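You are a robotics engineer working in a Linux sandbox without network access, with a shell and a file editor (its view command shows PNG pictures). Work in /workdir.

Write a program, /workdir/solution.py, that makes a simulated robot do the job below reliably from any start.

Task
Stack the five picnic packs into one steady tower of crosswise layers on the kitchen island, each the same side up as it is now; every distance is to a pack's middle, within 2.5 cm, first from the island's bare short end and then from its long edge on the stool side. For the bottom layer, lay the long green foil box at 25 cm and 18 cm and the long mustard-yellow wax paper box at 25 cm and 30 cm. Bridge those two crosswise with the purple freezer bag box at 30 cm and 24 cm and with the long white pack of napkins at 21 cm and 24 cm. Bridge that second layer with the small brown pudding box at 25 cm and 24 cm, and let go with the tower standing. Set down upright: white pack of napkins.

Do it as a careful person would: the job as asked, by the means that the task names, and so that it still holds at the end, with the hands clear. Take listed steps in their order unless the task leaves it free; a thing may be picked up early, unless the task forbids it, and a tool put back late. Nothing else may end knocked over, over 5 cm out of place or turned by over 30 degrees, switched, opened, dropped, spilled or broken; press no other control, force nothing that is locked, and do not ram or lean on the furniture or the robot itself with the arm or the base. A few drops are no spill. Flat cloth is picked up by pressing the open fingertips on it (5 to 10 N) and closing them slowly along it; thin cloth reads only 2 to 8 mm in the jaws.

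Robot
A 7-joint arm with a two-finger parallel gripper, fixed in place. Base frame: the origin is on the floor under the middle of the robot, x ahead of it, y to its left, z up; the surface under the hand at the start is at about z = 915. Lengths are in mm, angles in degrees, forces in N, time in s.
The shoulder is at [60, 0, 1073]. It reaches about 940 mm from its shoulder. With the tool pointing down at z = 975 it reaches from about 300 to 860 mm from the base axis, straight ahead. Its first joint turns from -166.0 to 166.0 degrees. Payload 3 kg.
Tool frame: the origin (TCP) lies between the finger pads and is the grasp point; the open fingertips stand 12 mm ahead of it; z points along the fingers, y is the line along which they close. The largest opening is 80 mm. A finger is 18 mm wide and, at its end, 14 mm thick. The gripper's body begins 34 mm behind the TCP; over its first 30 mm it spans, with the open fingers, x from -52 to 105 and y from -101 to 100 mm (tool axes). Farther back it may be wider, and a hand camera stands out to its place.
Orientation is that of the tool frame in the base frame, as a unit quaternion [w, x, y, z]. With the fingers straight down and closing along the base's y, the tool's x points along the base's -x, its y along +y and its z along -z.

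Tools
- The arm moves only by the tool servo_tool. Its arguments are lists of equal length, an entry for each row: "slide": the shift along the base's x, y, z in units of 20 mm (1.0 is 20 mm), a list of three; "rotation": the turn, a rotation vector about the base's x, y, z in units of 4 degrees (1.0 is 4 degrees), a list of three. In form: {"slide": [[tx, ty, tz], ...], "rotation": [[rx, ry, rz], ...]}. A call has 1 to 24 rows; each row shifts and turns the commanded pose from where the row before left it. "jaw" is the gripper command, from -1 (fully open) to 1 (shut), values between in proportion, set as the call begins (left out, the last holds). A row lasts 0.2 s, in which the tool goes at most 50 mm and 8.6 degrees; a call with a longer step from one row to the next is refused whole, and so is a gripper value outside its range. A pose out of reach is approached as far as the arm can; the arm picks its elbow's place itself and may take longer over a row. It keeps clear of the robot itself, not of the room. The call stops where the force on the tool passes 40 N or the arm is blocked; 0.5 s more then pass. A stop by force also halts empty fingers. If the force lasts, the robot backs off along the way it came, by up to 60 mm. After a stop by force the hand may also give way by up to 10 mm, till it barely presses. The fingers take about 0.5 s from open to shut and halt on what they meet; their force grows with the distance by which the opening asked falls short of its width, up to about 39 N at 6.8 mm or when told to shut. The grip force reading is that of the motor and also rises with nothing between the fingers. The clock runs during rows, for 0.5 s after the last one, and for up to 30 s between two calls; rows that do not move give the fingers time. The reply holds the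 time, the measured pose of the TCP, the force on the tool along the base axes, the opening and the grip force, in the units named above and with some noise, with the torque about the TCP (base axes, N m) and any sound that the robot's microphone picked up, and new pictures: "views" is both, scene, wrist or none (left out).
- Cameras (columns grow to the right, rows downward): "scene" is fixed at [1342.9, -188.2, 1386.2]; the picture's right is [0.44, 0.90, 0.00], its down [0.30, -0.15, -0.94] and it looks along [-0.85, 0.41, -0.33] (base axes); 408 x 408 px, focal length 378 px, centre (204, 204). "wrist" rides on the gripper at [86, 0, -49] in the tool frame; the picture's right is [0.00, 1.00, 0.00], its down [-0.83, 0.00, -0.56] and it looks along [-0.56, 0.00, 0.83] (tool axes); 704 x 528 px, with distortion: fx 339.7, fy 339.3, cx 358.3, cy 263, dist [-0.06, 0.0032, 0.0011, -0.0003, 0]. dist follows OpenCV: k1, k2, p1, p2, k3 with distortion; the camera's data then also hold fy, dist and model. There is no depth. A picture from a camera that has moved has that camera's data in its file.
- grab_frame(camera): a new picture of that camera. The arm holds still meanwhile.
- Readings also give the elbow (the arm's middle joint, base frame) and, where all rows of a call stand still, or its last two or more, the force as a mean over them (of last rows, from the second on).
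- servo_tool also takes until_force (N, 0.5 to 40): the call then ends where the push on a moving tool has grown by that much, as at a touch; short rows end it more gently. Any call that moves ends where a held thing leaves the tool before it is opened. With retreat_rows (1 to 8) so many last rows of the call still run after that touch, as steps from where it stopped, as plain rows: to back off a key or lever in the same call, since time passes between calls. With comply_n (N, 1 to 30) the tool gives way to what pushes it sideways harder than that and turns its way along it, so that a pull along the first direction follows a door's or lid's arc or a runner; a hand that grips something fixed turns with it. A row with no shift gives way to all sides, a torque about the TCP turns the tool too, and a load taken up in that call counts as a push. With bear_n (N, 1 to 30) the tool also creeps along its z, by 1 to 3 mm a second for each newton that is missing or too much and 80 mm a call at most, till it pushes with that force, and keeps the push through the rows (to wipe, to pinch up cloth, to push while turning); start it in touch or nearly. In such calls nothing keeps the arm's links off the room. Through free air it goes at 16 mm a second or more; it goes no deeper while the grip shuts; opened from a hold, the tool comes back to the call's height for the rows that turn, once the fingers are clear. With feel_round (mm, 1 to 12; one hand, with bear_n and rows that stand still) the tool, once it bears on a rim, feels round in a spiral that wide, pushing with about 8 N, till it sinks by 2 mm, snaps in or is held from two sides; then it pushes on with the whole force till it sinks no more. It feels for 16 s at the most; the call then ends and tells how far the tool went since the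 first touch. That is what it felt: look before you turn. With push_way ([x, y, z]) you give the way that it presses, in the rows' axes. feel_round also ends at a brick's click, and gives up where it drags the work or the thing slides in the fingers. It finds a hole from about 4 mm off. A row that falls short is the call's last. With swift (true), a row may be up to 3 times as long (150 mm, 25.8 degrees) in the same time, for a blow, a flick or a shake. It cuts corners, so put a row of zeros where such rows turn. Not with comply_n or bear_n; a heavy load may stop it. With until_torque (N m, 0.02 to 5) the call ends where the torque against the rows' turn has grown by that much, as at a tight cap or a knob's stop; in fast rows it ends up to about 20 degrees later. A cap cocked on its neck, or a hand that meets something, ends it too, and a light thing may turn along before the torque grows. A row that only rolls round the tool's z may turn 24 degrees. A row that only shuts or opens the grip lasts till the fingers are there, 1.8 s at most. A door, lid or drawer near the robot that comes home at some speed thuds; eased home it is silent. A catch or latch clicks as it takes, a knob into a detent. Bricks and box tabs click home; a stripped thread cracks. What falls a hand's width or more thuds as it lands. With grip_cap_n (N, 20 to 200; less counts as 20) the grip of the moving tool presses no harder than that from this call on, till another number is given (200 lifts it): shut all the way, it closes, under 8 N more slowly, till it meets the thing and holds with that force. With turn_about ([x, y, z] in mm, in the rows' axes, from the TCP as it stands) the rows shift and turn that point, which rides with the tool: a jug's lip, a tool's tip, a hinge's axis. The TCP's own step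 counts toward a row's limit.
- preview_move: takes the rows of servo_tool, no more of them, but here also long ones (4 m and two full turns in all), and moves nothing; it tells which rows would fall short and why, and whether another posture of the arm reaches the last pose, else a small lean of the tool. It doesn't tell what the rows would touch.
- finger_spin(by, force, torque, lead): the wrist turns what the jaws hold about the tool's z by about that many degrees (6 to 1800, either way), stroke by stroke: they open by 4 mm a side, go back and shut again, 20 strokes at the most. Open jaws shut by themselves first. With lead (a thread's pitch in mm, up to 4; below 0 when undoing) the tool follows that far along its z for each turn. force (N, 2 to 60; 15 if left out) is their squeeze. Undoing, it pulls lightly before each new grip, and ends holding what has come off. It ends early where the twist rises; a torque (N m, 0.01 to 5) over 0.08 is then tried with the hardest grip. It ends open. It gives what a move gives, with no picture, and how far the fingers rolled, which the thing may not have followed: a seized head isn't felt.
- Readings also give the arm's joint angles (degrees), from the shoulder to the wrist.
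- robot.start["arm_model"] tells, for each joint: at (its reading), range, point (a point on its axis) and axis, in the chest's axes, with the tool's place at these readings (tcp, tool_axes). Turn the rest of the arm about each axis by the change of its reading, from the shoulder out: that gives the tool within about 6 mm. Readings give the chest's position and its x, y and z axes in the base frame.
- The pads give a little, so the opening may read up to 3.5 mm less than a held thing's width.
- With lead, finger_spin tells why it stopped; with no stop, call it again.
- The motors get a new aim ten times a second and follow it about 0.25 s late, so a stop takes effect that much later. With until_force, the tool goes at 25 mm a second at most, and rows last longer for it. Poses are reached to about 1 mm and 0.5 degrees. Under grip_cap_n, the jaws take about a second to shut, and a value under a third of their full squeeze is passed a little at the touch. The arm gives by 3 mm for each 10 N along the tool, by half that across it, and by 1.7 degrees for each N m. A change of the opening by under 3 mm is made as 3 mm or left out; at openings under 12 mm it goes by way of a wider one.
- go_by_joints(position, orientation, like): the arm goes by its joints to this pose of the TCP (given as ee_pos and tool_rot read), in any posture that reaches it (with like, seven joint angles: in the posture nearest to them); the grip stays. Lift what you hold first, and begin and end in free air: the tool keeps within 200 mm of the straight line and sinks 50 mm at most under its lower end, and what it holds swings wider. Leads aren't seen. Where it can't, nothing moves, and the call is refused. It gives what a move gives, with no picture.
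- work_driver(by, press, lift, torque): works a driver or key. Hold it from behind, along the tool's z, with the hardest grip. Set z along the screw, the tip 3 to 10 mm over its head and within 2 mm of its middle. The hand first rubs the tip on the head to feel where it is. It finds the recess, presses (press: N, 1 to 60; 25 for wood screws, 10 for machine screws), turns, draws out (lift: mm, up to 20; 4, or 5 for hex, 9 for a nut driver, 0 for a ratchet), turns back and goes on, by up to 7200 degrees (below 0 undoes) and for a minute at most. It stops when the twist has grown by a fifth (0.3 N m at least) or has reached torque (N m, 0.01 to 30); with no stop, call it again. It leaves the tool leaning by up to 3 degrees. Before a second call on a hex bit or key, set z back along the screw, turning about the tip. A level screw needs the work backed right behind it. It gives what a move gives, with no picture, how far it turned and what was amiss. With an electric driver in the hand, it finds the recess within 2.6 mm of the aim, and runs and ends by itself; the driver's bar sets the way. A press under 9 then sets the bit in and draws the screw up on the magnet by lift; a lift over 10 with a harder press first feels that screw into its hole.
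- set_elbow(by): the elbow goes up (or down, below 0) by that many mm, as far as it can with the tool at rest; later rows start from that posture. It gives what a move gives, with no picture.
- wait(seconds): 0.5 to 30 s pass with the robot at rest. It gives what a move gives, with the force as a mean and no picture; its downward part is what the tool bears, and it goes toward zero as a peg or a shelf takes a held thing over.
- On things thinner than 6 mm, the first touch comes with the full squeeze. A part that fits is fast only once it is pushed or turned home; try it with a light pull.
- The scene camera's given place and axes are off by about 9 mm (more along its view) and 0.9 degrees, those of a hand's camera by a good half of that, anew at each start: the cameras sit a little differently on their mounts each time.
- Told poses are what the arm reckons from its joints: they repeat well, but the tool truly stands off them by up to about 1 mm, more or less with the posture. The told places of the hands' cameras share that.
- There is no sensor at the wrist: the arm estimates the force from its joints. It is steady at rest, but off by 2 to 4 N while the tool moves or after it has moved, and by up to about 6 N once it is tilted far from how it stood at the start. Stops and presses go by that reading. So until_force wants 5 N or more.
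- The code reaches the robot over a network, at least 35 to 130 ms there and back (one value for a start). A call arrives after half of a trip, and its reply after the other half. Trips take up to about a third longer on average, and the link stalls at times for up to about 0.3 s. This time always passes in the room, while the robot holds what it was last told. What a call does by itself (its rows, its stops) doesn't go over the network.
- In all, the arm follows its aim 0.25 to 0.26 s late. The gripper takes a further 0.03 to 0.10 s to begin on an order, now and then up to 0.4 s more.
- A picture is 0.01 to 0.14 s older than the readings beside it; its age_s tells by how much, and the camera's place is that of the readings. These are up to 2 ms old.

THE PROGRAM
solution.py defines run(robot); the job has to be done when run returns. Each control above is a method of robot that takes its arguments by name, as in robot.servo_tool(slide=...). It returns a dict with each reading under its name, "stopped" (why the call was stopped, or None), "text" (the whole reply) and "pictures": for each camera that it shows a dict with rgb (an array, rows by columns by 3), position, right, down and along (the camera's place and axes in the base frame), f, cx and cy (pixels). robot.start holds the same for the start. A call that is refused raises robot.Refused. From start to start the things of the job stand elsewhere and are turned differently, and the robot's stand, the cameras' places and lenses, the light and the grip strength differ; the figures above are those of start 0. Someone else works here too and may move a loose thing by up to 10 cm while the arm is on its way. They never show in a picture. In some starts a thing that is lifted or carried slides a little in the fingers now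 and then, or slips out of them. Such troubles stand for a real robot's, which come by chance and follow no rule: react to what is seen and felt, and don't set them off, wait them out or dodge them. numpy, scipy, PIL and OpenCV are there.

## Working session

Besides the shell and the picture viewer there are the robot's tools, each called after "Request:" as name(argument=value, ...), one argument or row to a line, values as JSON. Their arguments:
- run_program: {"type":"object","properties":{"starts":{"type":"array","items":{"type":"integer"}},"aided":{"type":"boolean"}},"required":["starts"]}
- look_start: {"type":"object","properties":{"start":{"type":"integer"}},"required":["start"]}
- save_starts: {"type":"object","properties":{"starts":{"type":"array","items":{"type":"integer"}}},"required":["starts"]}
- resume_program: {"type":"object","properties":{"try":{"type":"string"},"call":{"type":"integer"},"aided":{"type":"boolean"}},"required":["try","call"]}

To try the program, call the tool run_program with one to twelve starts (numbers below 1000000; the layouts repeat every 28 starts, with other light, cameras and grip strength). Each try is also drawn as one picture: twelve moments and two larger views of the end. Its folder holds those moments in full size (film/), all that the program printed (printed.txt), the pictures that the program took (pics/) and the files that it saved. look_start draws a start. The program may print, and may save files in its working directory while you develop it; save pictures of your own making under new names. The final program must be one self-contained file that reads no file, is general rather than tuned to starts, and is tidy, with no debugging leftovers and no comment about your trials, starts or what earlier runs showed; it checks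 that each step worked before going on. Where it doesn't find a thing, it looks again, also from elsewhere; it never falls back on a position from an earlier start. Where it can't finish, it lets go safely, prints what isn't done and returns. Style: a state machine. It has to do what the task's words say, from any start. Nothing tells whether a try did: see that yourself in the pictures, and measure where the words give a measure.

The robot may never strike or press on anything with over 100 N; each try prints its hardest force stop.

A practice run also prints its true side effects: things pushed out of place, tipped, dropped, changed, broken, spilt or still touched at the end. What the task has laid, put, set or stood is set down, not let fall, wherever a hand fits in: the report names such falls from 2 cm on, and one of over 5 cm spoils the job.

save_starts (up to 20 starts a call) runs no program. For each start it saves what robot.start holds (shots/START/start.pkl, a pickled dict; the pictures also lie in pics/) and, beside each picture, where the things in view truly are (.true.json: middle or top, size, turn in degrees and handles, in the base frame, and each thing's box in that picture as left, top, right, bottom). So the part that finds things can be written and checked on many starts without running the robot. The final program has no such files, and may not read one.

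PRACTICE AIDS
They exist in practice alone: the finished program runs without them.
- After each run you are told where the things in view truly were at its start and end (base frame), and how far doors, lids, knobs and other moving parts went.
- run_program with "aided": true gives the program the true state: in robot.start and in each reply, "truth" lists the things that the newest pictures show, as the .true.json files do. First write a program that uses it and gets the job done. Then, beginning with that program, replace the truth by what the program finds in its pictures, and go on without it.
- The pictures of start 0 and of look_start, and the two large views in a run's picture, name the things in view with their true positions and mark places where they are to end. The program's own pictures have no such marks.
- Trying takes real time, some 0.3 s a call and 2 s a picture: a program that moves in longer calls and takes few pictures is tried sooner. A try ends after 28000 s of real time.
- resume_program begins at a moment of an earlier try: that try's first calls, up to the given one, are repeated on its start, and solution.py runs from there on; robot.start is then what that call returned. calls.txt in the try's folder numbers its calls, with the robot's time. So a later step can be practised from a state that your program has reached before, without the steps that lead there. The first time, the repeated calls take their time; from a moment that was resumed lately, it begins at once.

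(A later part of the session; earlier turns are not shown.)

```bash
cd /workdir && cmp solution.py runs/016_start1008/solution.py && cp solution.py /tmp/final_v1.py && cat > dev/verify.py <<'E'
import sys, numpy as np
G=np.array([(250,180),(250,300),(300,240),(210,240),(250,240)])
for line in sys.stdin:
    n=list(map(float,line.split()))
    if not n: continue
    h=np.radians(n[3]+180); u=np.array([np.cos(h),np.sin(h)]); v=np.array([u[1],-u[0]])
    P=np.array(n[4:]).reshape(5,2)-n[1:3]
    off=np.column_stack([P@u+370,P@v+330])-G
    print(int(n[0]),'worst miss mm',np.linalg.norm(off,axis=1).max().round(1),np.round(off).astype(int).tolist())
E
python dev/verify.py <<'E'
1008 573 219 -135 380 244 468 159 460 237 394 174 424 202
1009 573 290 -135 382 314 466 227 460 305 396 242 424 271
1010 537 184 -135 348 208 434 123 426 202 364 137 392 166
1011 608 255 -135 416 279 500 195 495 271 431 207 458 237
1012 573 219 -135 383 245 467 159 461 235 398 172 424 201
1013 573 219 -135 383 245 467 159 461 236 395 174 425 201
1014 250 560 -90 99 442 219 440 160 492 161 402 159 441
1015 573 219 -135 381 245 467 159 461 237 397 173 423 202
1016 537 184 -135 348 210 433 124 427 203 365 137 390 167
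1017 573 290 -135 383 313 467 227 460 305 393 244 424 270
1018 250 510 -90 98 395 218 393 161 444 161 353 159 395
1019 573 219 -135 381 244 468 160 461 237 397 173 425 202
E
ls runs/016_start1013/film | head -20; python - <<'E'
import cv2,glob,numpy as np
rows=[]
for s in (1013,1015,1018):
    fs=sorted(glob.glob(f'/workdir/runs/016_start{s}/film/*'))
    fs=[f for f in fs if 'wrist' not in f][:12]
    ims=[cv2.imread(fs[i]) for i in (0,5,7,9,11)]
    rows.append(np.hstack([cv2.resize(i,(400,400)) for i in ims]))
cv2.imwrite('/workdir/dev/m.png',np.vstack(rows))
E
```

```text
1008 worst miss mm 5.0 [[1, -4], [3, -2], [3, -3], [2, -5], [3, -3]]
1009 worst miss mm 2.8 [[2, -2], [0, -1], [1, -1], [1, -1], [1, -2]]
1010 worst miss mm 4.7 [[3, -1], [4, 0], [4, -1], [4, 1], [5, 0]]
1011 worst miss mm 4.1 [[1, -3], [1, -4], [1, -1], [1, -1], [1, -3]]
1012 worst miss mm 4.9 [[4, -3], [3, -3], [2, -1], [3, -1], [2, -3]]
1013 worst miss mm 4.9 [[4, -3], [3, -3], [3, -1], [2, -4], [3, -2]]
1014 worst miss mm 2.2 [[2, -1], [0, -1], [2, 0], [2, 1], [1, -1]]
1015 worst miss mm 4.9 [[3, -4], [3, -3], [4, -2], [3, -2], [2, -4]]
1016 worst miss mm 5.8 [[5, -2], [4, -1], [6, -1], [5, 2], [4, -2]]
1017 worst miss mm 4.8 [[2, -1], [0, 0], [1, -1], [0, -5], [0, -1]]
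1018 worst miss mm 5.4 [[5, -2], [3, -2], [4, 1], [3, 1], [5, -1]]
1019 worst miss mm 4.8 [[2, -3], [4, -3], [4, -2], [3, -2], [3, -3]]
00_0s.png
01_33s.png
02_63s.png
03_93s.png
04_122s.png
05_153s.png
06_196s.png
07_242s.png
08_305s.png
09_403s.png
10_503s.png
11_604s.png
```

View /workdir/dev/m.png

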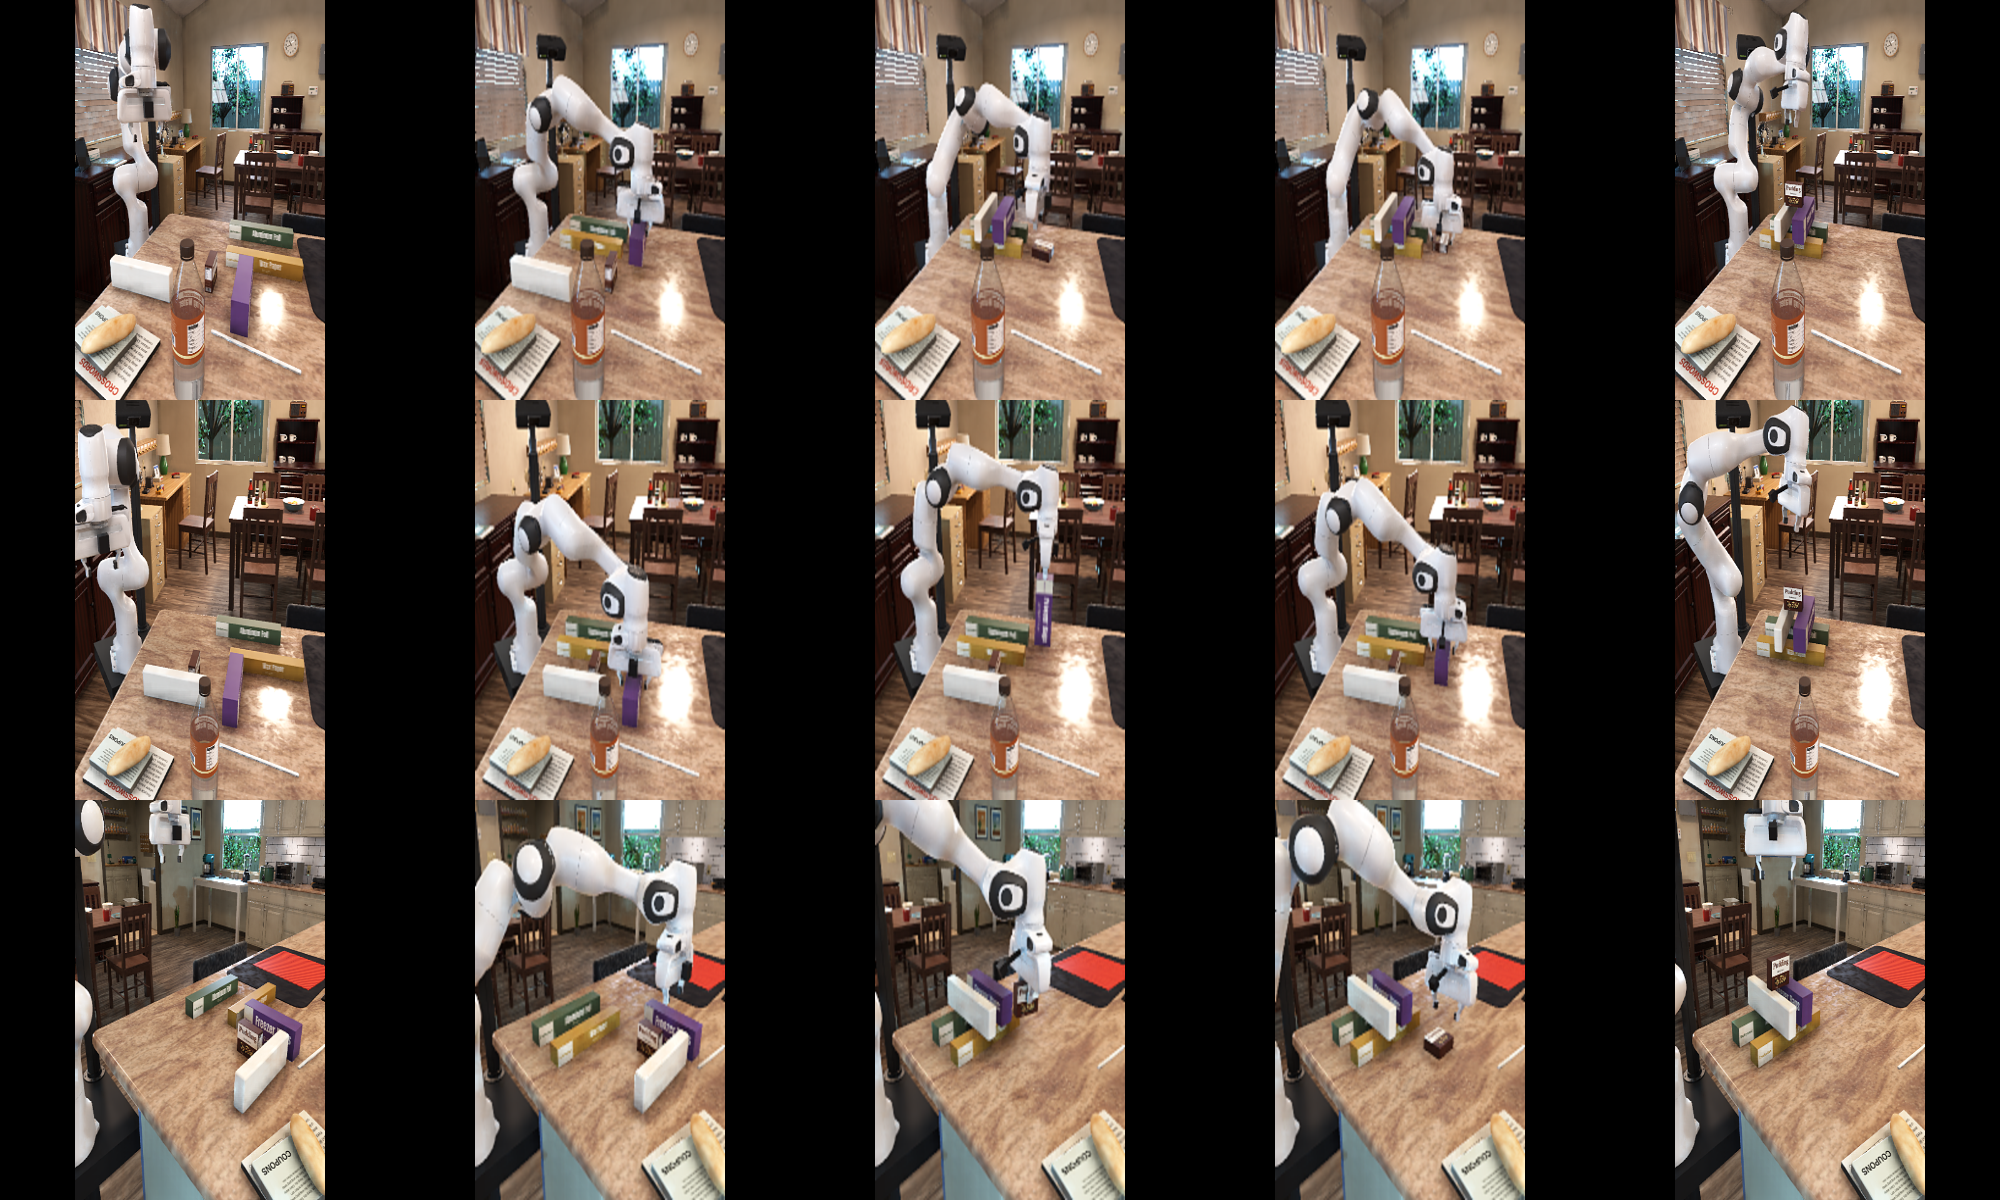

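```bash
cd /workdir; cmp solution.py /tmp/final_v1.py && echo same; wc -l solution.py; cat dev/verify.py; ls runs | tail -15
```

```text
same
1482 solution.py
import sys, numpy as np
G=np.array([(250,180),(250,300),(300,240),(210,240),(250,240)])
for line in sys.stdin:
    n=list(map(float,line.split()))
    if not n: continue
    h=np.radians(n[3]+180); u=np.array([np.cos(h),np.sin(h)]); v=np.array([u[1],-u[0]])
    P=np.array(n[4:]).reshape(5,2)-n[1:3]
    off=np.column_stack([P@u+370,P@v+330])-G
    print(int(n[0]),'worst miss mm',np.linalg.norm(off,axis=1).max().round(1),np.round(off).astype(int).tolist())
015_start6
015_start8
015_start9
016_start1008
016_start1009
016_start1010
016_start1011
016_start1012
016_start1013
016_start1014
016_start1015
016_start1016
016_start1017
016_start1018
016_start1019
```

Request:
run_program(
  starts=[1020,1021,1022,1023,1024,1025,1026,1027,1028,1029,1030,1031],
)

```text
start 1020: the program ran to its end; ended at 372 s after 181 calls; force stops 0; side effects: none; picture: runs/017_start1020/film.png
truly, at the start (base frame, mm): aluminum foil box middle [49.0, 694.0, 940.0], turned -90.0 degrees; island end top [250.0, 560.0, 915.0], turned -90.0 degrees; wax paper box middle [180.0, 760.0, 937.0], turned -90.0 degrees; freezer bags box middle [446.0, 668.0, 952.0], turned 0.0 degrees; pack of napkins middle [441.0, 485.0, 952.0], turned -90.0 degrees; pudding box middle [334.0, 568.0, 951.0], turned 0.0 degrees
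truly, at the end (base frame, mm): aluminum foil box middle [98.0, 441.0, 940.0], turned -90.0 degrees; island end top [250.0, 560.0, 915.0], turned -90.0 degrees; wax paper box middle [219.0, 441.0, 937.0], turned -90.0 degrees; freezer bags box middle [162.0, 493.0, 1001.0], turned 0.0 degrees; pack of napkins middle [163.0, 402.0, 1001.0], turned 0.0 degrees; pudding box middle [159.0, 443.0, 1075.0], turned 90.0 degrees
The freezer bag box slipped out of the fingers.
The tower stands.

start 1021: the program ran to its end; ended at 236 s after 116 calls; force stops 0; side effects: none; picture: runs/017_start1021/film.png
truly, at the start (base frame, mm): aluminum foil box middle [118.0, 646.0, 940.0], turned -90.0 degrees; island end top [250.0, 510.0, 915.0], turned -90.0 degrees; wax paper box middle [230.0, 728.0, 937.0], turned -90.0 degrees; freezer bags box middle [415.0, 630.0, 952.0], turned 0.0 degrees; pack of napkins middle [437.0, 403.0, 952.0], turned -90.0 degrees; pudding box middle [318.0, 536.0, 951.0], turned 0.0 degrees
truly, at the end (base frame, mm): aluminum foil box middle [98.0, 393.0, 940.0], turned -90.0 degrees; island end top [250.0, 510.0, 915.0], turned -90.0 degrees; wax paper box middle [219.0, 401.0, 937.0], turned -90.0 degrees; freezer bags box middle [158.0, 444.0, 1001.0], turned 0.0 degrees; pack of napkins middle [162.0, 355.0, 1001.0], turned 0.0 degrees; pudding box middle [159.0, 395.0, 1075.0], turned 90.0 degrees
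The tower stands.

start 1022: the program ran to its end; ended at 268 s after 134 calls; force stops 0; side effects: none; picture: runs/017_start1022/film.png
truly, at the start (base frame, mm): aluminum foil box middle [509.0, 414.0, 940.0], turned -135.0 degrees; island end top [537.0, 184.0, 915.0], turned -135.0 degrees; wax paper box middle [694.0, 330.0, 937.0], turned -135.0 degrees; freezer bags box middle [713.0, 127.0, 952.0], turned -45.0 degrees; pack of napkins middle [540.0, -160.0, 952.0], turned -135.0 degrees; pudding box middle [594.0, 130.0, 951.0], turned -45.0 degrees
truly, at the end (base frame, mm): aluminum foil box middle [347.0, 210.0, 940.0], turned -135.0 degrees; island end top [537.0, 184.0, 915.0], turned -135.0 degrees; wax paper box middle [432.0, 126.0, 937.0], turned -135.0 degrees; freezer bags box middle [427.0, 202.0, 1001.0], turned -45.0 degrees; pack of napkins middle [363.0, 139.0, 1001.0], turned -45.0 degrees; pudding box middle [391.0, 169.0, 1075.0], turned 45.0 degrees
The tower stands.

start 1023: the program ran to its end; ended at 268 s after 133 calls; force stops 0; side effects: none; picture: runs/017_start1023/film.png
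truly, at the start (base frame, mm): aluminum foil box middle [760.0, -50.0, 940.0], turned -180.0 degrees; island end top [560.0, -250.0, 915.0], turned -180.0 degrees; wax paper box middle [770.0, -187.0, 937.0], turned -180.0 degrees; freezer bags box middle [690.0, -438.0, 952.0], turned -90.0 degrees; pack of napkins middle [442.0, -470.0, 952.0], turned -180.0 degrees; pudding box middle [550.0, -388.0, 951.0], turned -90.0 degrees
truly, at the end (base frame, mm): aluminum foil box middle [443.0, -97.0, 940.0], turned 179.0 degrees; island end top [560.0, -250.0, 915.0], turned -180.0 degrees; wax paper box middle [443.0, -218.0, 937.0], turned 180.0 degrees; freezer bags box middle [495.0, -157.0, 1001.0], turned -90.0 degrees; pack of napkins middle [405.0, -161.0, 1001.0], turned -90.0 degrees; pudding box middle [444.0, -158.0, 1075.0], turned -1.0 degrees
The tower stands.

start 1024: the program ran to its end; ended at 236 s after 115 calls; force stops 0; side effects: none; picture: runs/017_start1024/film.png
truly, at the start (base frame, mm): aluminum foil box middle [545.0, 524.0, 940.0], turned -135.0 degrees; island end top [608.0, 255.0, 915.0], turned -135.0 degrees; wax paper box middle [744.0, 412.0, 937.0], turned -135.0 degrees; freezer bags box middle [793.0, 197.0, 952.0], turned -45.0 degrees; pack of napkins middle [636.0, -27.0, 952.0], turned -135.0 degrees; pudding box middle [725.0, 161.0, 951.0], turned -45.0 degrees
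truly, at the end (base frame, mm): aluminum foil box middle [414.0, 281.0, 940.0], turned -135.0 degrees; island end top [608.0, 255.0, 915.0], turned -135.0 degrees; wax paper box middle [499.0, 195.0, 937.0], turned -135.0 degrees; freezer bags box middle [492.0, 274.0, 1001.0], turned -45.0 degrees; pack of napkins middle [431.0, 208.0, 1001.0], turned -45.0 degrees; pudding box middle [457.0, 238.0, 1075.0], turned 45.0 degrees
The tower stands.

start 1025: the program ran to its end; ended at 312 s after 155 calls; force stops 0; side effects: none; picture: runs/017_start1025/film.png
truly, at the start (base frame, mm): aluminum foil box middle [537.0, 467.0, 940.0], turned -135.0 degrees; island end top [537.0, 184.0, 915.0], turned -135.0 degrees; wax paper box middle [680.0, 349.0, 937.0], turned -135.0 degrees; freezer bags box middle [785.0, 178.0, 952.0], turned -45.0 degrees; pack of napkins middle [709.0, -16.0, 952.0], turned -135.0 degrees; pudding box middle [675.0, 114.0, 951.0], turned -45.0 degrees; bread roll middle [723.0, -270.0, 962.0]; coupon book middle [693.0, -290.0, 937.0], turned -151.0 degrees
truly, at the end (base frame, mm): aluminum foil box middle [348.0, 209.0, 940.0], turned -135.0 degrees; island end top [537.0, 184.0, 915.0], turned -135.0 degrees; wax paper box middle [433.0, 124.0, 937.0], turned -135.0 degrees; freezer bags box middle [426.0, 202.0, 1001.0], turned -45.0 degrees; pack of napkins middle [364.0, 138.0, 1001.0], turned -45.0 degrees; pudding box middle [391.0, 167.0, 1075.0], turned 45.0 degrees
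The pudding box slipped out of the fingers.
The tower stands.

start 1026: the program ran to its end; ended at 307 s after 151 calls; force stops 0; side effects: none; picture: runs/017_start1026/film.png
truly, at the start (base frame, mm): aluminum foil box middle [643.0, 502.0, 940.0], turned -135.0 degrees; island end top [643.0, 219.0, 915.0], turned -135.0 degrees; wax paper box middle [791.0, 381.0, 937.0], turned -135.0 degrees; freezer bags box middle [853.0, 230.0, 952.0], turned -45.0 degrees; pack of napkins middle [745.0, 19.0, 952.0], turned -135.0 degrees; pudding box middle [796.0, 200.0, 951.0], turned -45.0 degrees
truly, at the end (base frame, mm): aluminum foil box middle [449.0, 243.0, 940.0], turned -135.0 degrees; wax paper box middle [535.0, 160.0, 937.0], turned -135.0 degrees; freezer bags box middle [529.0, 236.0, 1001.0], turned -45.0 degrees; pack of napkins middle [465.0, 173.0, 1001.0], turned -45.0 degrees; pudding box middle [490.0, 202.0, 1075.0], turned 45.0 degrees
The tower stands.

start 1027: the program ran to its end; ended at 322 s after 168 calls; force stops 0; side effects: none; picture: runs/017_start1027/film.png
truly, at the start (base frame, mm): aluminum foil box middle [588.0, 416.0, 940.0], turned -135.0 degrees; island end top [573.0, 219.0, 915.0], turned -135.0 degrees; wax paper box middle [691.0, 400.0, 937.0], turned -135.0 degrees; freezer bags box middle [716.0, 224.0, 952.0], turned -45.0 degrees; pack of napkins middle [600.0, -51.0, 952.0], turned -135.0 degrees; pudding box middle [633.0, 166.0, 951.0], turned -45.0 degrees
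truly, at the end (base frame, mm): aluminum foil box middle [381.0, 246.0, 940.0], turned -135.0 degrees; island end top [573.0, 219.0, 915.0], turned -135.0 degrees; wax paper box middle [466.0, 160.0, 937.0], turned -135.0 degrees; freezer bags box middle [461.0, 236.0, 1001.0], turned -45.0 degrees; pack of napkins middle [397.0, 174.0, 1001.0], turned -45.0 degrees; pudding box middle [429.0, 208.0, 1075.0], turned 45.0 degrees
The tower stands.

start 1028: the program ran to its end; ended at 268 s after 132 calls; force stops 0; side effects: none; picture: runs/017_start1028/film.png
truly, at the start (base frame, mm): aluminum foil box middle [713.0, -120.0, 940.0], turned 180.0 degrees; island end top [560.0, -250.0, 915.0], turned 180.0 degrees; wax paper box middle [772.0, -221.0, 937.0], turned 180.0 degrees; freezer bags box middle [696.0, -402.0, 952.0], turned -90.0 degrees; pack of napkins middle [387.0, -435.0, 952.0], turned 180.0 degrees; pudding box middle [637.0, -376.0, 951.0], turned -90.0 degrees
truly, at the end (base frame, mm): aluminum foil box middle [443.0, -98.0, 940.0], turned 180.0 degrees; island end top [560.0, -250.0, 915.0], turned 180.0 degrees; wax paper box middle [443.0, -218.0, 937.0], turned -180.0 degrees; freezer bags box middle [494.0, -159.0, 1001.0], turned -90.0 degrees; pack of napkins middle [404.0, -162.0, 1001.0], turned -90.0 degrees; pudding box middle [443.0, -158.0, 1075.0], turned 0.0 degrees
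The tower stands.

start 1029: the program ran to its end; ended at 242 s after 115 calls; force stops 0; side effects: none; picture: runs/017_start1029/film.png
truly, at the start (base frame, mm): aluminum foil box middle [577.0, 485.0, 940.0], turned -135.0 degrees; island end top [608.0, 255.0, 915.0], turned -135.0 degrees; wax paper box middle [721.0, 438.0, 937.0], turned -135.0 degrees; freezer bags box middle [830.0, 202.0, 952.0], turned -45.0 degrees; pack of napkins middle [661.0, 46.0, 952.0], turned -135.0 degrees; pudding box middle [722.0, 209.0, 951.0], turned -45.0 degrees
truly, at the end (base frame, mm): aluminum foil box middle [417.0, 280.0, 940.0], turned -135.0 degrees; island end top [608.0, 255.0, 915.0], turned -135.0 degrees; wax paper box middle [500.0, 194.0, 937.0], turned -135.0 degrees; freezer bags box middle [496.0, 271.0, 1001.0], turned -45.0 degrees; pack of napkins middle [433.0, 208.0, 1001.0], turned -45.0 degrees; pudding box middle [458.0, 238.0, 1075.0], turned 45.0 degrees
The tower stands.

start 1030: the program ran to its end; ended at 247 s after 123 calls; force stops 0; side effects: none; picture: runs/017_start1030/film.png
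truly, at the start (base frame, mm): aluminum foil box middle [570.0, 410.0, 940.0], turned -135.0 degrees; island end top [608.0, 184.0, 915.0], turned -135.0 degrees; wax paper box middle [700.0, 375.0, 937.0], turned -135.0 degrees; freezer bags box middle [813.0, 134.0, 952.0], turned -45.0 degrees; pack of napkins middle [723.0, -22.0, 952.0], turned -135.0 degrees; pudding box middle [700.0, 116.0, 951.0], turned -45.0 degrees
truly, at the end (base frame, mm): aluminum foil box middle [418.0, 208.0, 940.0], turned -135.0 degrees; island end top [608.0, 184.0, 915.0], turned -135.0 degrees; wax paper box middle [503.0, 123.0, 937.0], turned -135.0 degrees; freezer bags box middle [497.0, 201.0, 1001.0], turned -45.0 degrees; pack of napkins middle [435.0, 135.0, 1001.0], turned -45.0 degrees; pudding box middle [460.0, 165.0, 1074.0], turned 45.0 degrees
The tower stands.

start 1031: the program ran to its end; ended at 314 s after 160 calls; force stops 0; side effects: none; picture: runs/017_start1031/film.png
truly, at the start (base frame, mm): aluminum foil box middle [573.0, 502.0, 940.0], turned -135.0 degrees; island end top [573.0, 219.0, 915.0], turned -135.0 degrees; wax paper box middle [680.0, 409.0, 937.0], turned -135.0 degrees; freezer bags box middle [819.0, 206.0, 952.0], turned -45.0 degrees; pack of napkins middle [552.0, -69.0, 952.0], turned -135.0 degrees; pudding box middle [684.0, 100.0, 951.0], turned -45.0 degrees
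truly, at the end (base frame, mm): aluminum foil box middle [383.0, 243.0, 940.0], turned -134.0 degrees; island end top [573.0, 219.0, 915.0], turned -135.0 degrees; wax paper box middle [466.0, 157.0, 937.0], turned -135.0 degrees; freezer bags box middle [462.0, 235.0, 1001.0], turned -45.0 degrees; pack of napkins middle [397.0, 173.0, 1001.0], turned -45.0 degrees; pudding box middle [424.0, 198.0, 1075.0], turned 46.0 degrees
The tower stands.
```

```bash
cd /workdir; cmp solution.py /tmp/final_v1.py && echo same; python3 dev/verify.py <<'E'
1020 250 560 -90 98 441 219 441 162 493 163 402 159 443
1021 250 510 -90 98 393 219 401 158 444 162 355 159 395
1022 537 184 -135 347 210 432 126 427 202 363 139 391 169
1023 560 -250 180 443 -97 443 -218 495 -157 405 -161 444 -158
1024 608 255 -135 414 281 499 195 492 274 431 208 457 238
1025 537 184 -135 348 209 433 124 426 202 364 138 391 167
1026 643 219 -135 449 243 535 160 529 236 465 173 490 202
1027 573 219 -135 381 246 466 160 461 236 397 174 429 208
1028 560 -250 180 443 -98 443 -218 494 -159 404 -162 443 -158
1029 608 255 -135 417 280 500 194 496 271 433 208 458 238
1030 608 184 -135 418 208 503 123 497 201 435 135 460 165
1031 573 219 -135 383 243 466 157 462 235 397 173 424 198
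E
for s in 1020 1021 1025 1026 1027 1031; do echo "== $s"; cat runs/017_start$s/printed.txt; done
```

```text
same
1020 worst miss mm 3.6 [[1, -2], [1, -1], [3, 2], [2, 3], [3, -1]]
1021 worst miss mm 11.0 [[3, -2], [11, -1], [4, -2], [5, 2], [5, -1]]
1022 worst miss mm 6.7 [[4, -3], [5, -3], [5, -1], [5, -1], [6, -3]]
1023 worst miss mm 5.8 [[3, -3], [3, -2], [5, -3], [5, 1], [4, -2]]
1024 worst miss mm 5.7 [[1, -6], [0, -5], [1, -5], [2, -2], [1, -5]]
1025 worst miss mm 5.1 [[4, -1], [4, -1], [4, -1], [5, 0], [5, -1]]
1026 worst miss mm 6.2 [[0, -4], [2, -5], [1, -3], [2, -3], [0, -6]]
1027 worst miss mm 11.2 [[3, -5], [3, -4], [3, -1], [4, -3], [10, -4]]
1028 worst miss mm 4.5 [[3, -2], [3, -2], [4, -1], [4, 2], [3, -2]]
1029 worst miss mm 4.5 [[3, -3], [0, -3], [2, -1], [3, -1], [2, -4]]
1030 worst miss mm 3.8 [[3, -1], [3, -1], [4, -1], [3, 2], [2, -1]]
1031 worst miss mm 3.6 [[3, -1], [0, -2], [3, 0], [3, -2], [0, -1]]
== 1020
The freezer bag box slipped out of the fingers.
The tower stands.
== 1021
The tower stands.
== 1025
The pudding box slipped out of the fingers.
The tower stands.
== 1026
The tower stands.
== 1027
The tower stands.
== 1031
The tower stands.
```

View /workdir/runs/017_start1020/film.png

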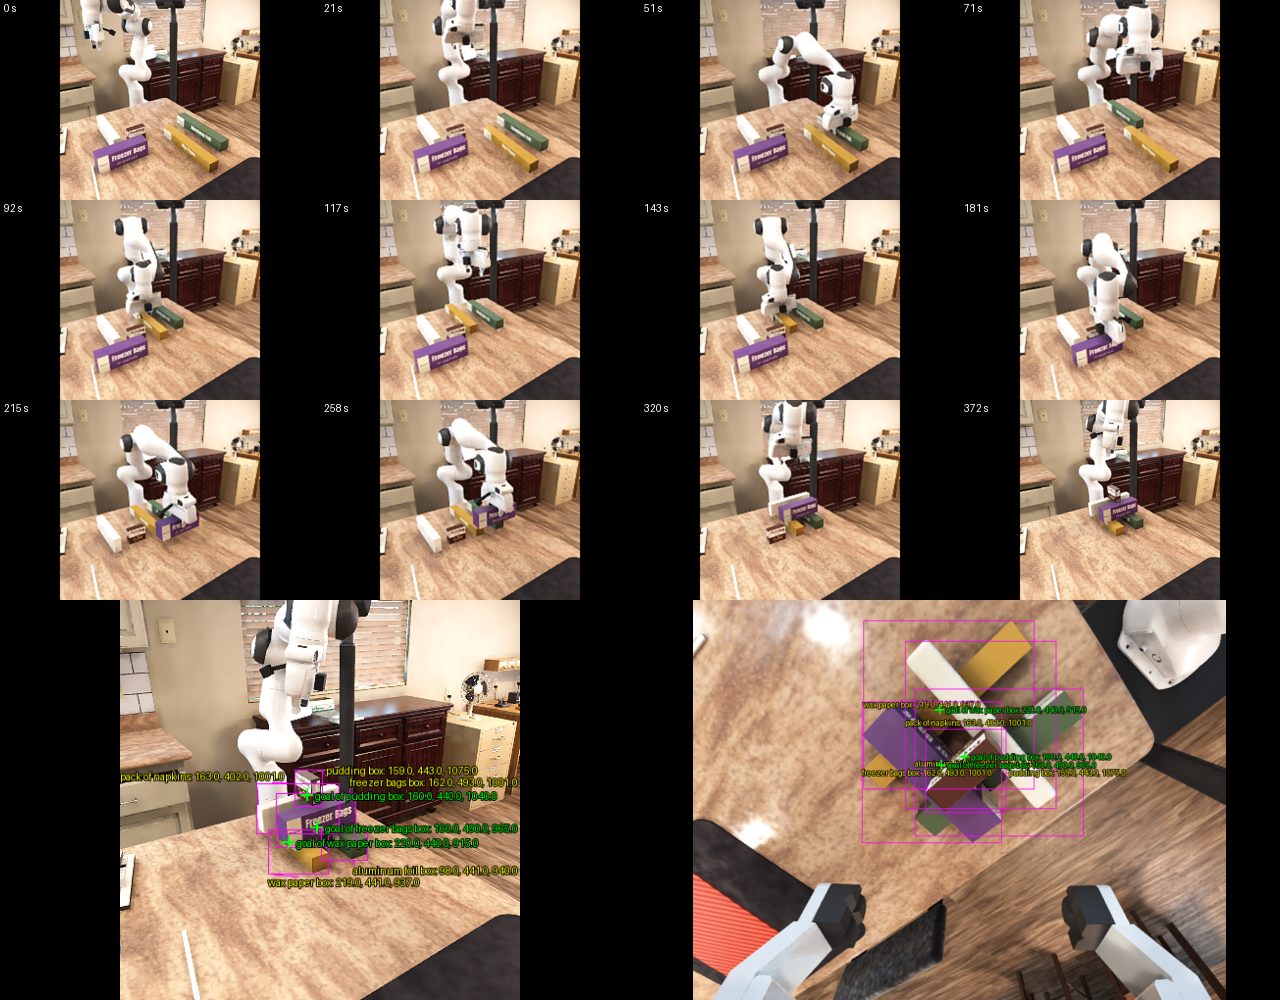

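Request:
run_program(
  starts=[1032,1033,1034,1035],
)

```text
start 1032: the program ran to its end; ended at 234 s after 113 calls; force stops 0; side effects: none; picture: runs/018_start1032/film.png
truly, at the start (base frame, mm): aluminum foil box middle [508.0, 465.0, 940.0], turned -135.0 degrees; island end top [573.0, 219.0, 915.0], turned -135.0 degrees; wax paper box middle [665.0, 410.0, 937.0], turned -135.0 degrees; freezer bags box middle [751.0, 181.0, 952.0], turned -45.0 degrees; pack of napkins middle [527.0, -73.0, 952.0], turned -135.0 degrees; pudding box middle [571.0, 86.0, 951.0], turned -45.0 degrees
truly, at the end (base frame, mm): aluminum foil box middle [383.0, 243.0, 940.0], turned -135.0 degrees; island end top [573.0, 219.0, 915.0], turned -135.0 degrees; wax paper box middle [468.0, 158.0, 937.0], turned -136.0 degrees; freezer bags box middle [463.0, 236.0, 1001.0], turned -45.0 degrees; pack of napkins middle [399.0, 172.0, 1001.0], turned -45.0 degrees; pudding box middle [426.0, 202.0, 1075.0], turned -135.0 degrees
The tower stands.

start 1033: the program ran to its end; ended at 306 s after 138 calls; force stops 0; side effects: none; picture: runs/018_start1033/film.png
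truly, at the start (base frame, mm): aluminum foil box middle [608.0, 537.0, 940.0], turned -135.0 degrees; island end top [608.0, 255.0, 915.0], turned -135.0 degrees; wax paper box middle [729.0, 449.0, 937.0], turned -135.0 degrees; freezer bags box middle [785.0, 270.0, 952.0], turned -45.0 degrees; pack of napkins middle [670.0, 86.0, 952.0], turned -135.0 degrees; pudding box middle [678.0, 226.0, 951.0], turned -45.0 degrees
truly, at the end (base frame, mm): aluminum foil box middle [413.0, 278.0, 940.0], turned -135.0 degrees; island end top [608.0, 255.0, 915.0], turned -135.0 degrees; wax paper box middle [500.0, 194.0, 937.0], turned -135.0 degrees; freezer bags box middle [495.0, 272.0, 1001.0], turned -45.0 degrees; pack of napkins middle [431.0, 209.0, 1001.0], turned -45.0 degrees; pudding box middle [459.0, 240.0, 1075.0], turned 45.0 degrees
The tower stands.

start 1034: the program ran to its end; ended at 269 s after 126 calls; force stops 0; side effects: none; picture: runs/018_start1034/film.png
truly, at the start (base frame, mm): aluminum foil box middle [588.0, 462.0, 940.0], turned -135.0 degrees; island end top [608.0, 255.0, 915.0], turned -135.0 degrees; wax paper box middle [768.0, 393.0, 937.0], turned -135.0 degrees; freezer bags box middle [824.0, 188.0, 952.0], turned -45.0 degrees; pack of napkins middle [670.0, -36.0, 952.0], turned -135.0 degrees; pudding box middle [660.0, 150.0, 951.0], turned -45.0 degrees
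truly, at the end (base frame, mm): aluminum foil box middle [416.0, 278.0, 940.0], turned -135.0 degrees; island end top [608.0, 255.0, 915.0], turned -135.0 degrees; wax paper box middle [502.0, 194.0, 937.0], turned -135.0 degrees; freezer bags box middle [496.0, 271.0, 1001.0], turned -45.0 degrees; pack of napkins middle [431.0, 209.0, 1001.0], turned -45.0 degrees; pudding box middle [459.0, 238.0, 1075.0], turned -135.0 degrees
The tower stands.

start 1035: the program ran to its end; ended at 264 s after 125 calls; force stops 0; side effects: none; picture: runs/018_start1035/film.png
truly, at the start (base frame, mm): aluminum foil box middle [608.0, 537.0, 940.0], turned -135.0 degrees; island end top [608.0, 255.0, 915.0], turned -135.0 degrees; wax paper box middle [733.0, 436.0, 937.0], turned -135.0 degrees; freezer bags box middle [839.0, 238.0, 952.0], turned -45.0 degrees; pack of napkins middle [661.0, -29.0, 952.0], turned -135.0 degrees; pudding box middle [699.0, 123.0, 951.0], turned -45.0 degrees
truly, at the end (base frame, mm): aluminum foil box middle [416.0, 275.0, 940.0], turned -135.0 degrees; island end top [608.0, 255.0, 915.0], turned -135.0 degrees; wax paper box middle [502.0, 192.0, 937.0], turned -135.0 degrees; freezer bags box middle [499.0, 270.0, 1001.0], turned -45.0 degrees; pack of napkins middle [432.0, 209.0, 1001.0], turned -45.0 degrees; pudding box middle [463.0, 237.0, 1075.0], turned 45.0 degrees
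The tower stands.
```

View /workdir/runs/017_start1027/film.png

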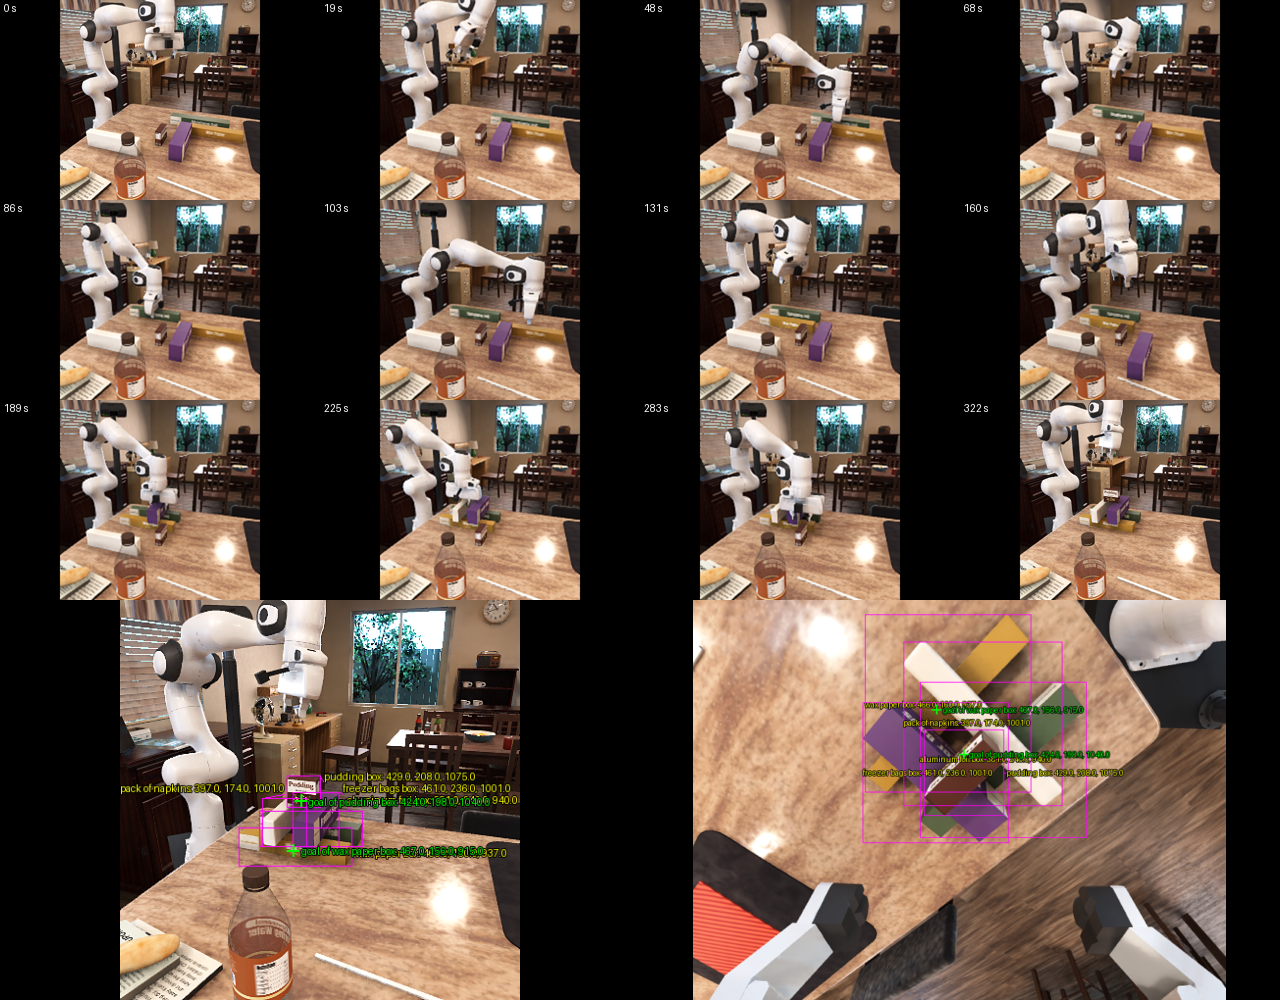

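View /workdir/runs/017_start1031/film.png

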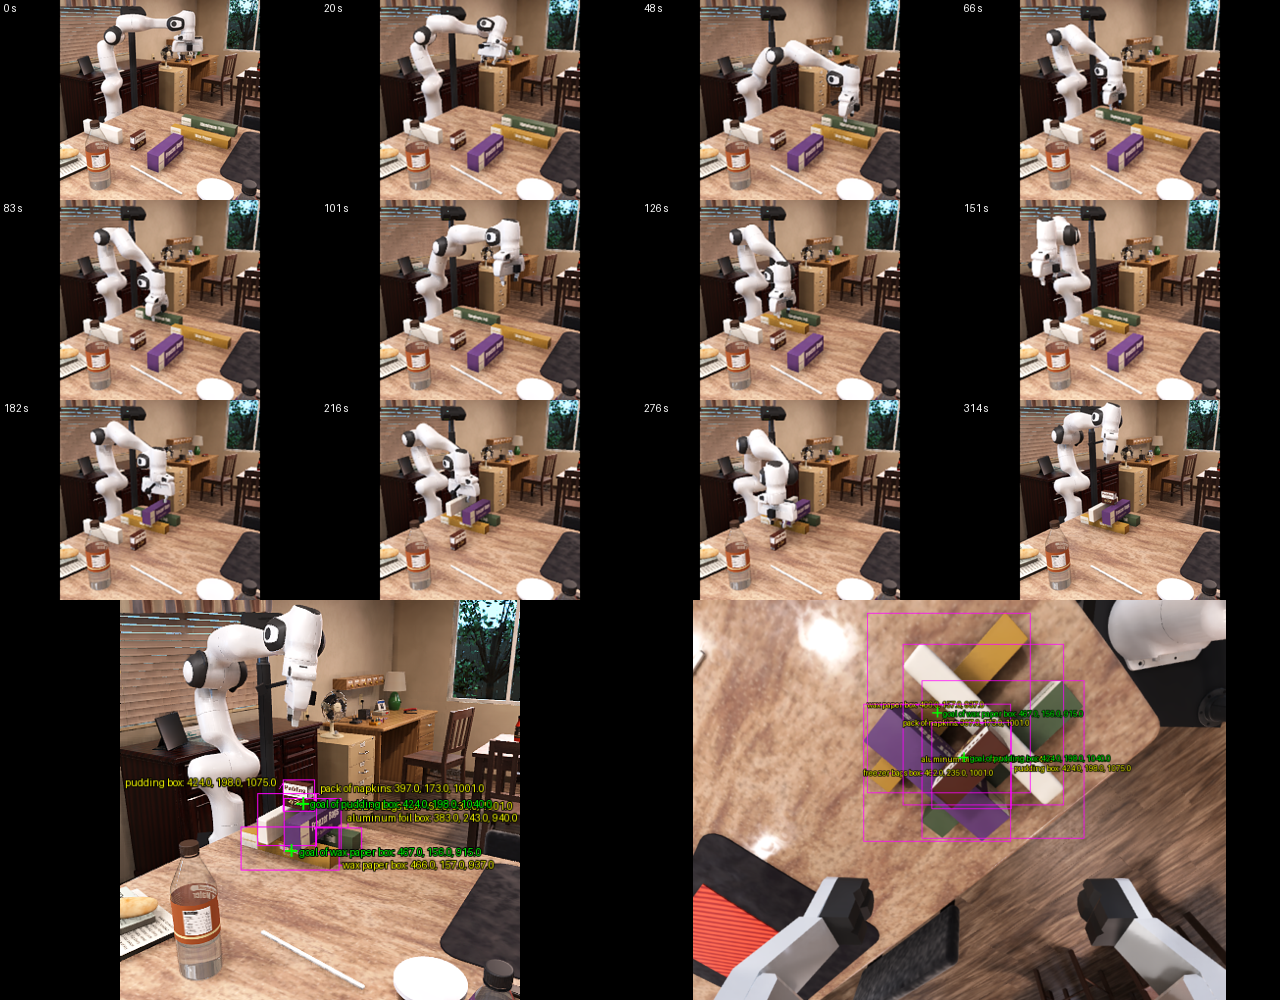

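View /workdir/runs/017_start1025/film.png

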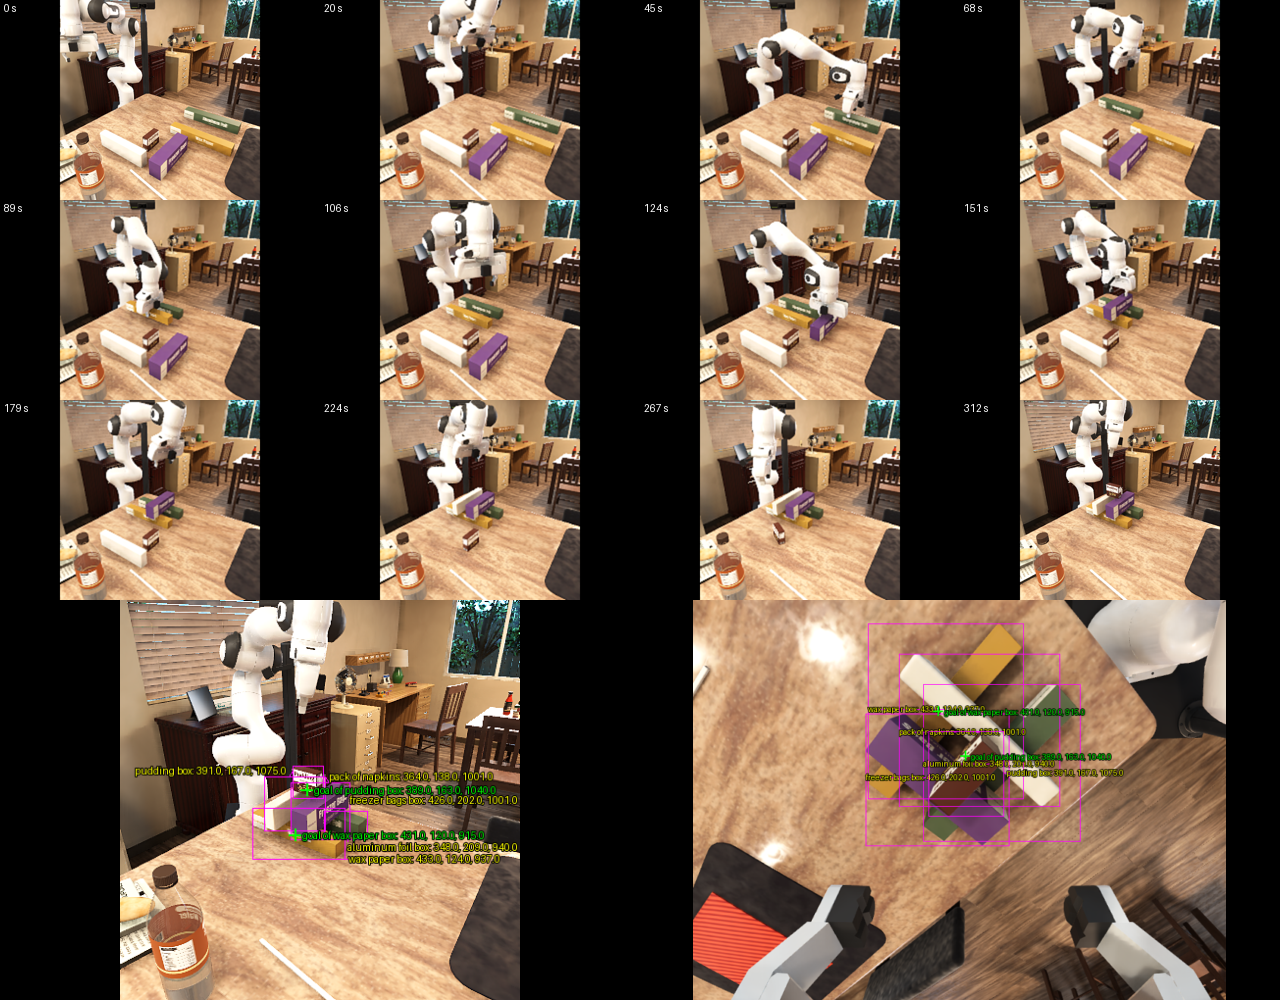

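```bash
cd /workdir; cmp solution.py /tmp/final_v1.py && echo same; python3 dev/verify.py <<'E'
1032 573 219 -135 383 243 468 158 463 236 399 172 426 202
1033 608 255 -135 413 278 500 194 495 272 431 209 459 240
1034 608 255 -135 416 278 502 194 496 271 431 209 459 238
1035 608 255 -135 416 275 502 192 499 270 432 209 463 237
E
grep -c slipped runs/01[678]_start10*/printed.txt | grep -v ':0'
ls runs/016_start1015 runs/016_start1015/film; ls runs/016_start1015/pics | grep png | tail -8; ls runs/017_start1025/film
```

```text
same
1032 worst miss mm 4.5 [[3, -1], [3, -1], [4, 0], [4, 0], [4, -2]]
1033 worst miss mm 6.2 [[-2, -4], [0, -3], [2, -2], [2, -3], [4, -5]]
1034 worst miss mm 4.2 [[0, -2], [2, -2], [2, -1], [2, -3], [3, -3]]
1035 worst miss mm 4.7 [[-2, 0], [0, 0], [4, 2], [3, -2], [5, 0]]
runs/016_start1013/printed.txt:1
runs/016_start1015/printed.txt:1
runs/016_start1018/printed.txt:2
runs/017_start1020/printed.txt:1
runs/017_start1025/printed.txt:1
runs/016_start1015:
calls.txt
film
film.png
pics
printed.txt
solution.py

runs/016_start1015/film:
00_0s.png
01_33s.png
02_50s.png
03_75s.png
04_93s.png
05_120s.png
06_151s.png
07_190s.png
08_225s.png
09_280s.png
10_328s.png
11_395s.png
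186_wrist.png
191_wrist.png
205_wrist.png
209_wrist.png
213_wrist.png
227_wrist.png
231_wrist.png
233_wrist.png
00_0s.png
01_20s.png
02_45s.png
03_68s.png
04_89s.png
05_106s.png
06_124s.png
07_151s.png
08_179s.png
09_224s.png
10_267s.png
11_312s.png
```

```bash
cd /workdir; python3 - <<'E'
from PIL import Image, ImageDraw
import glob
runs=['016_start1015','017_start1025','018_start1032','018_start1033','018_start1034','018_start1035']
W=Image.new('RGB',(1440,960))
for i,r in enumerate(runs):
    f=sorted(glob.glob(f'runs/{r}/film/*.png'))[-1]
    im=Image.open(f).convert('RGB'); w,h=im.size
    c=im.crop((int(w*.25),int(h*.33),int(w*.70),int(h*.78))).resize((480,480),Image.LANCZOS)
    ImageDraw.Draw(c).text((5,5),r,fill=(255,255,0))
    W.paste(c,((i%3)*480,(i//3)*480))
W.save('dev/ends.png')
W=Image.new('RGB',(1408,1056))
for i,n in enumerate(['191','205','213','231']):
    W.paste(Image.open(f'runs/016_start1015/pics/{n}_wrist.png').convert('RGB').resize((704,528)),((i%2)*704,(i//2)*528))
W.save('dev/w1015.png')
E
```

```text
(no output)
```

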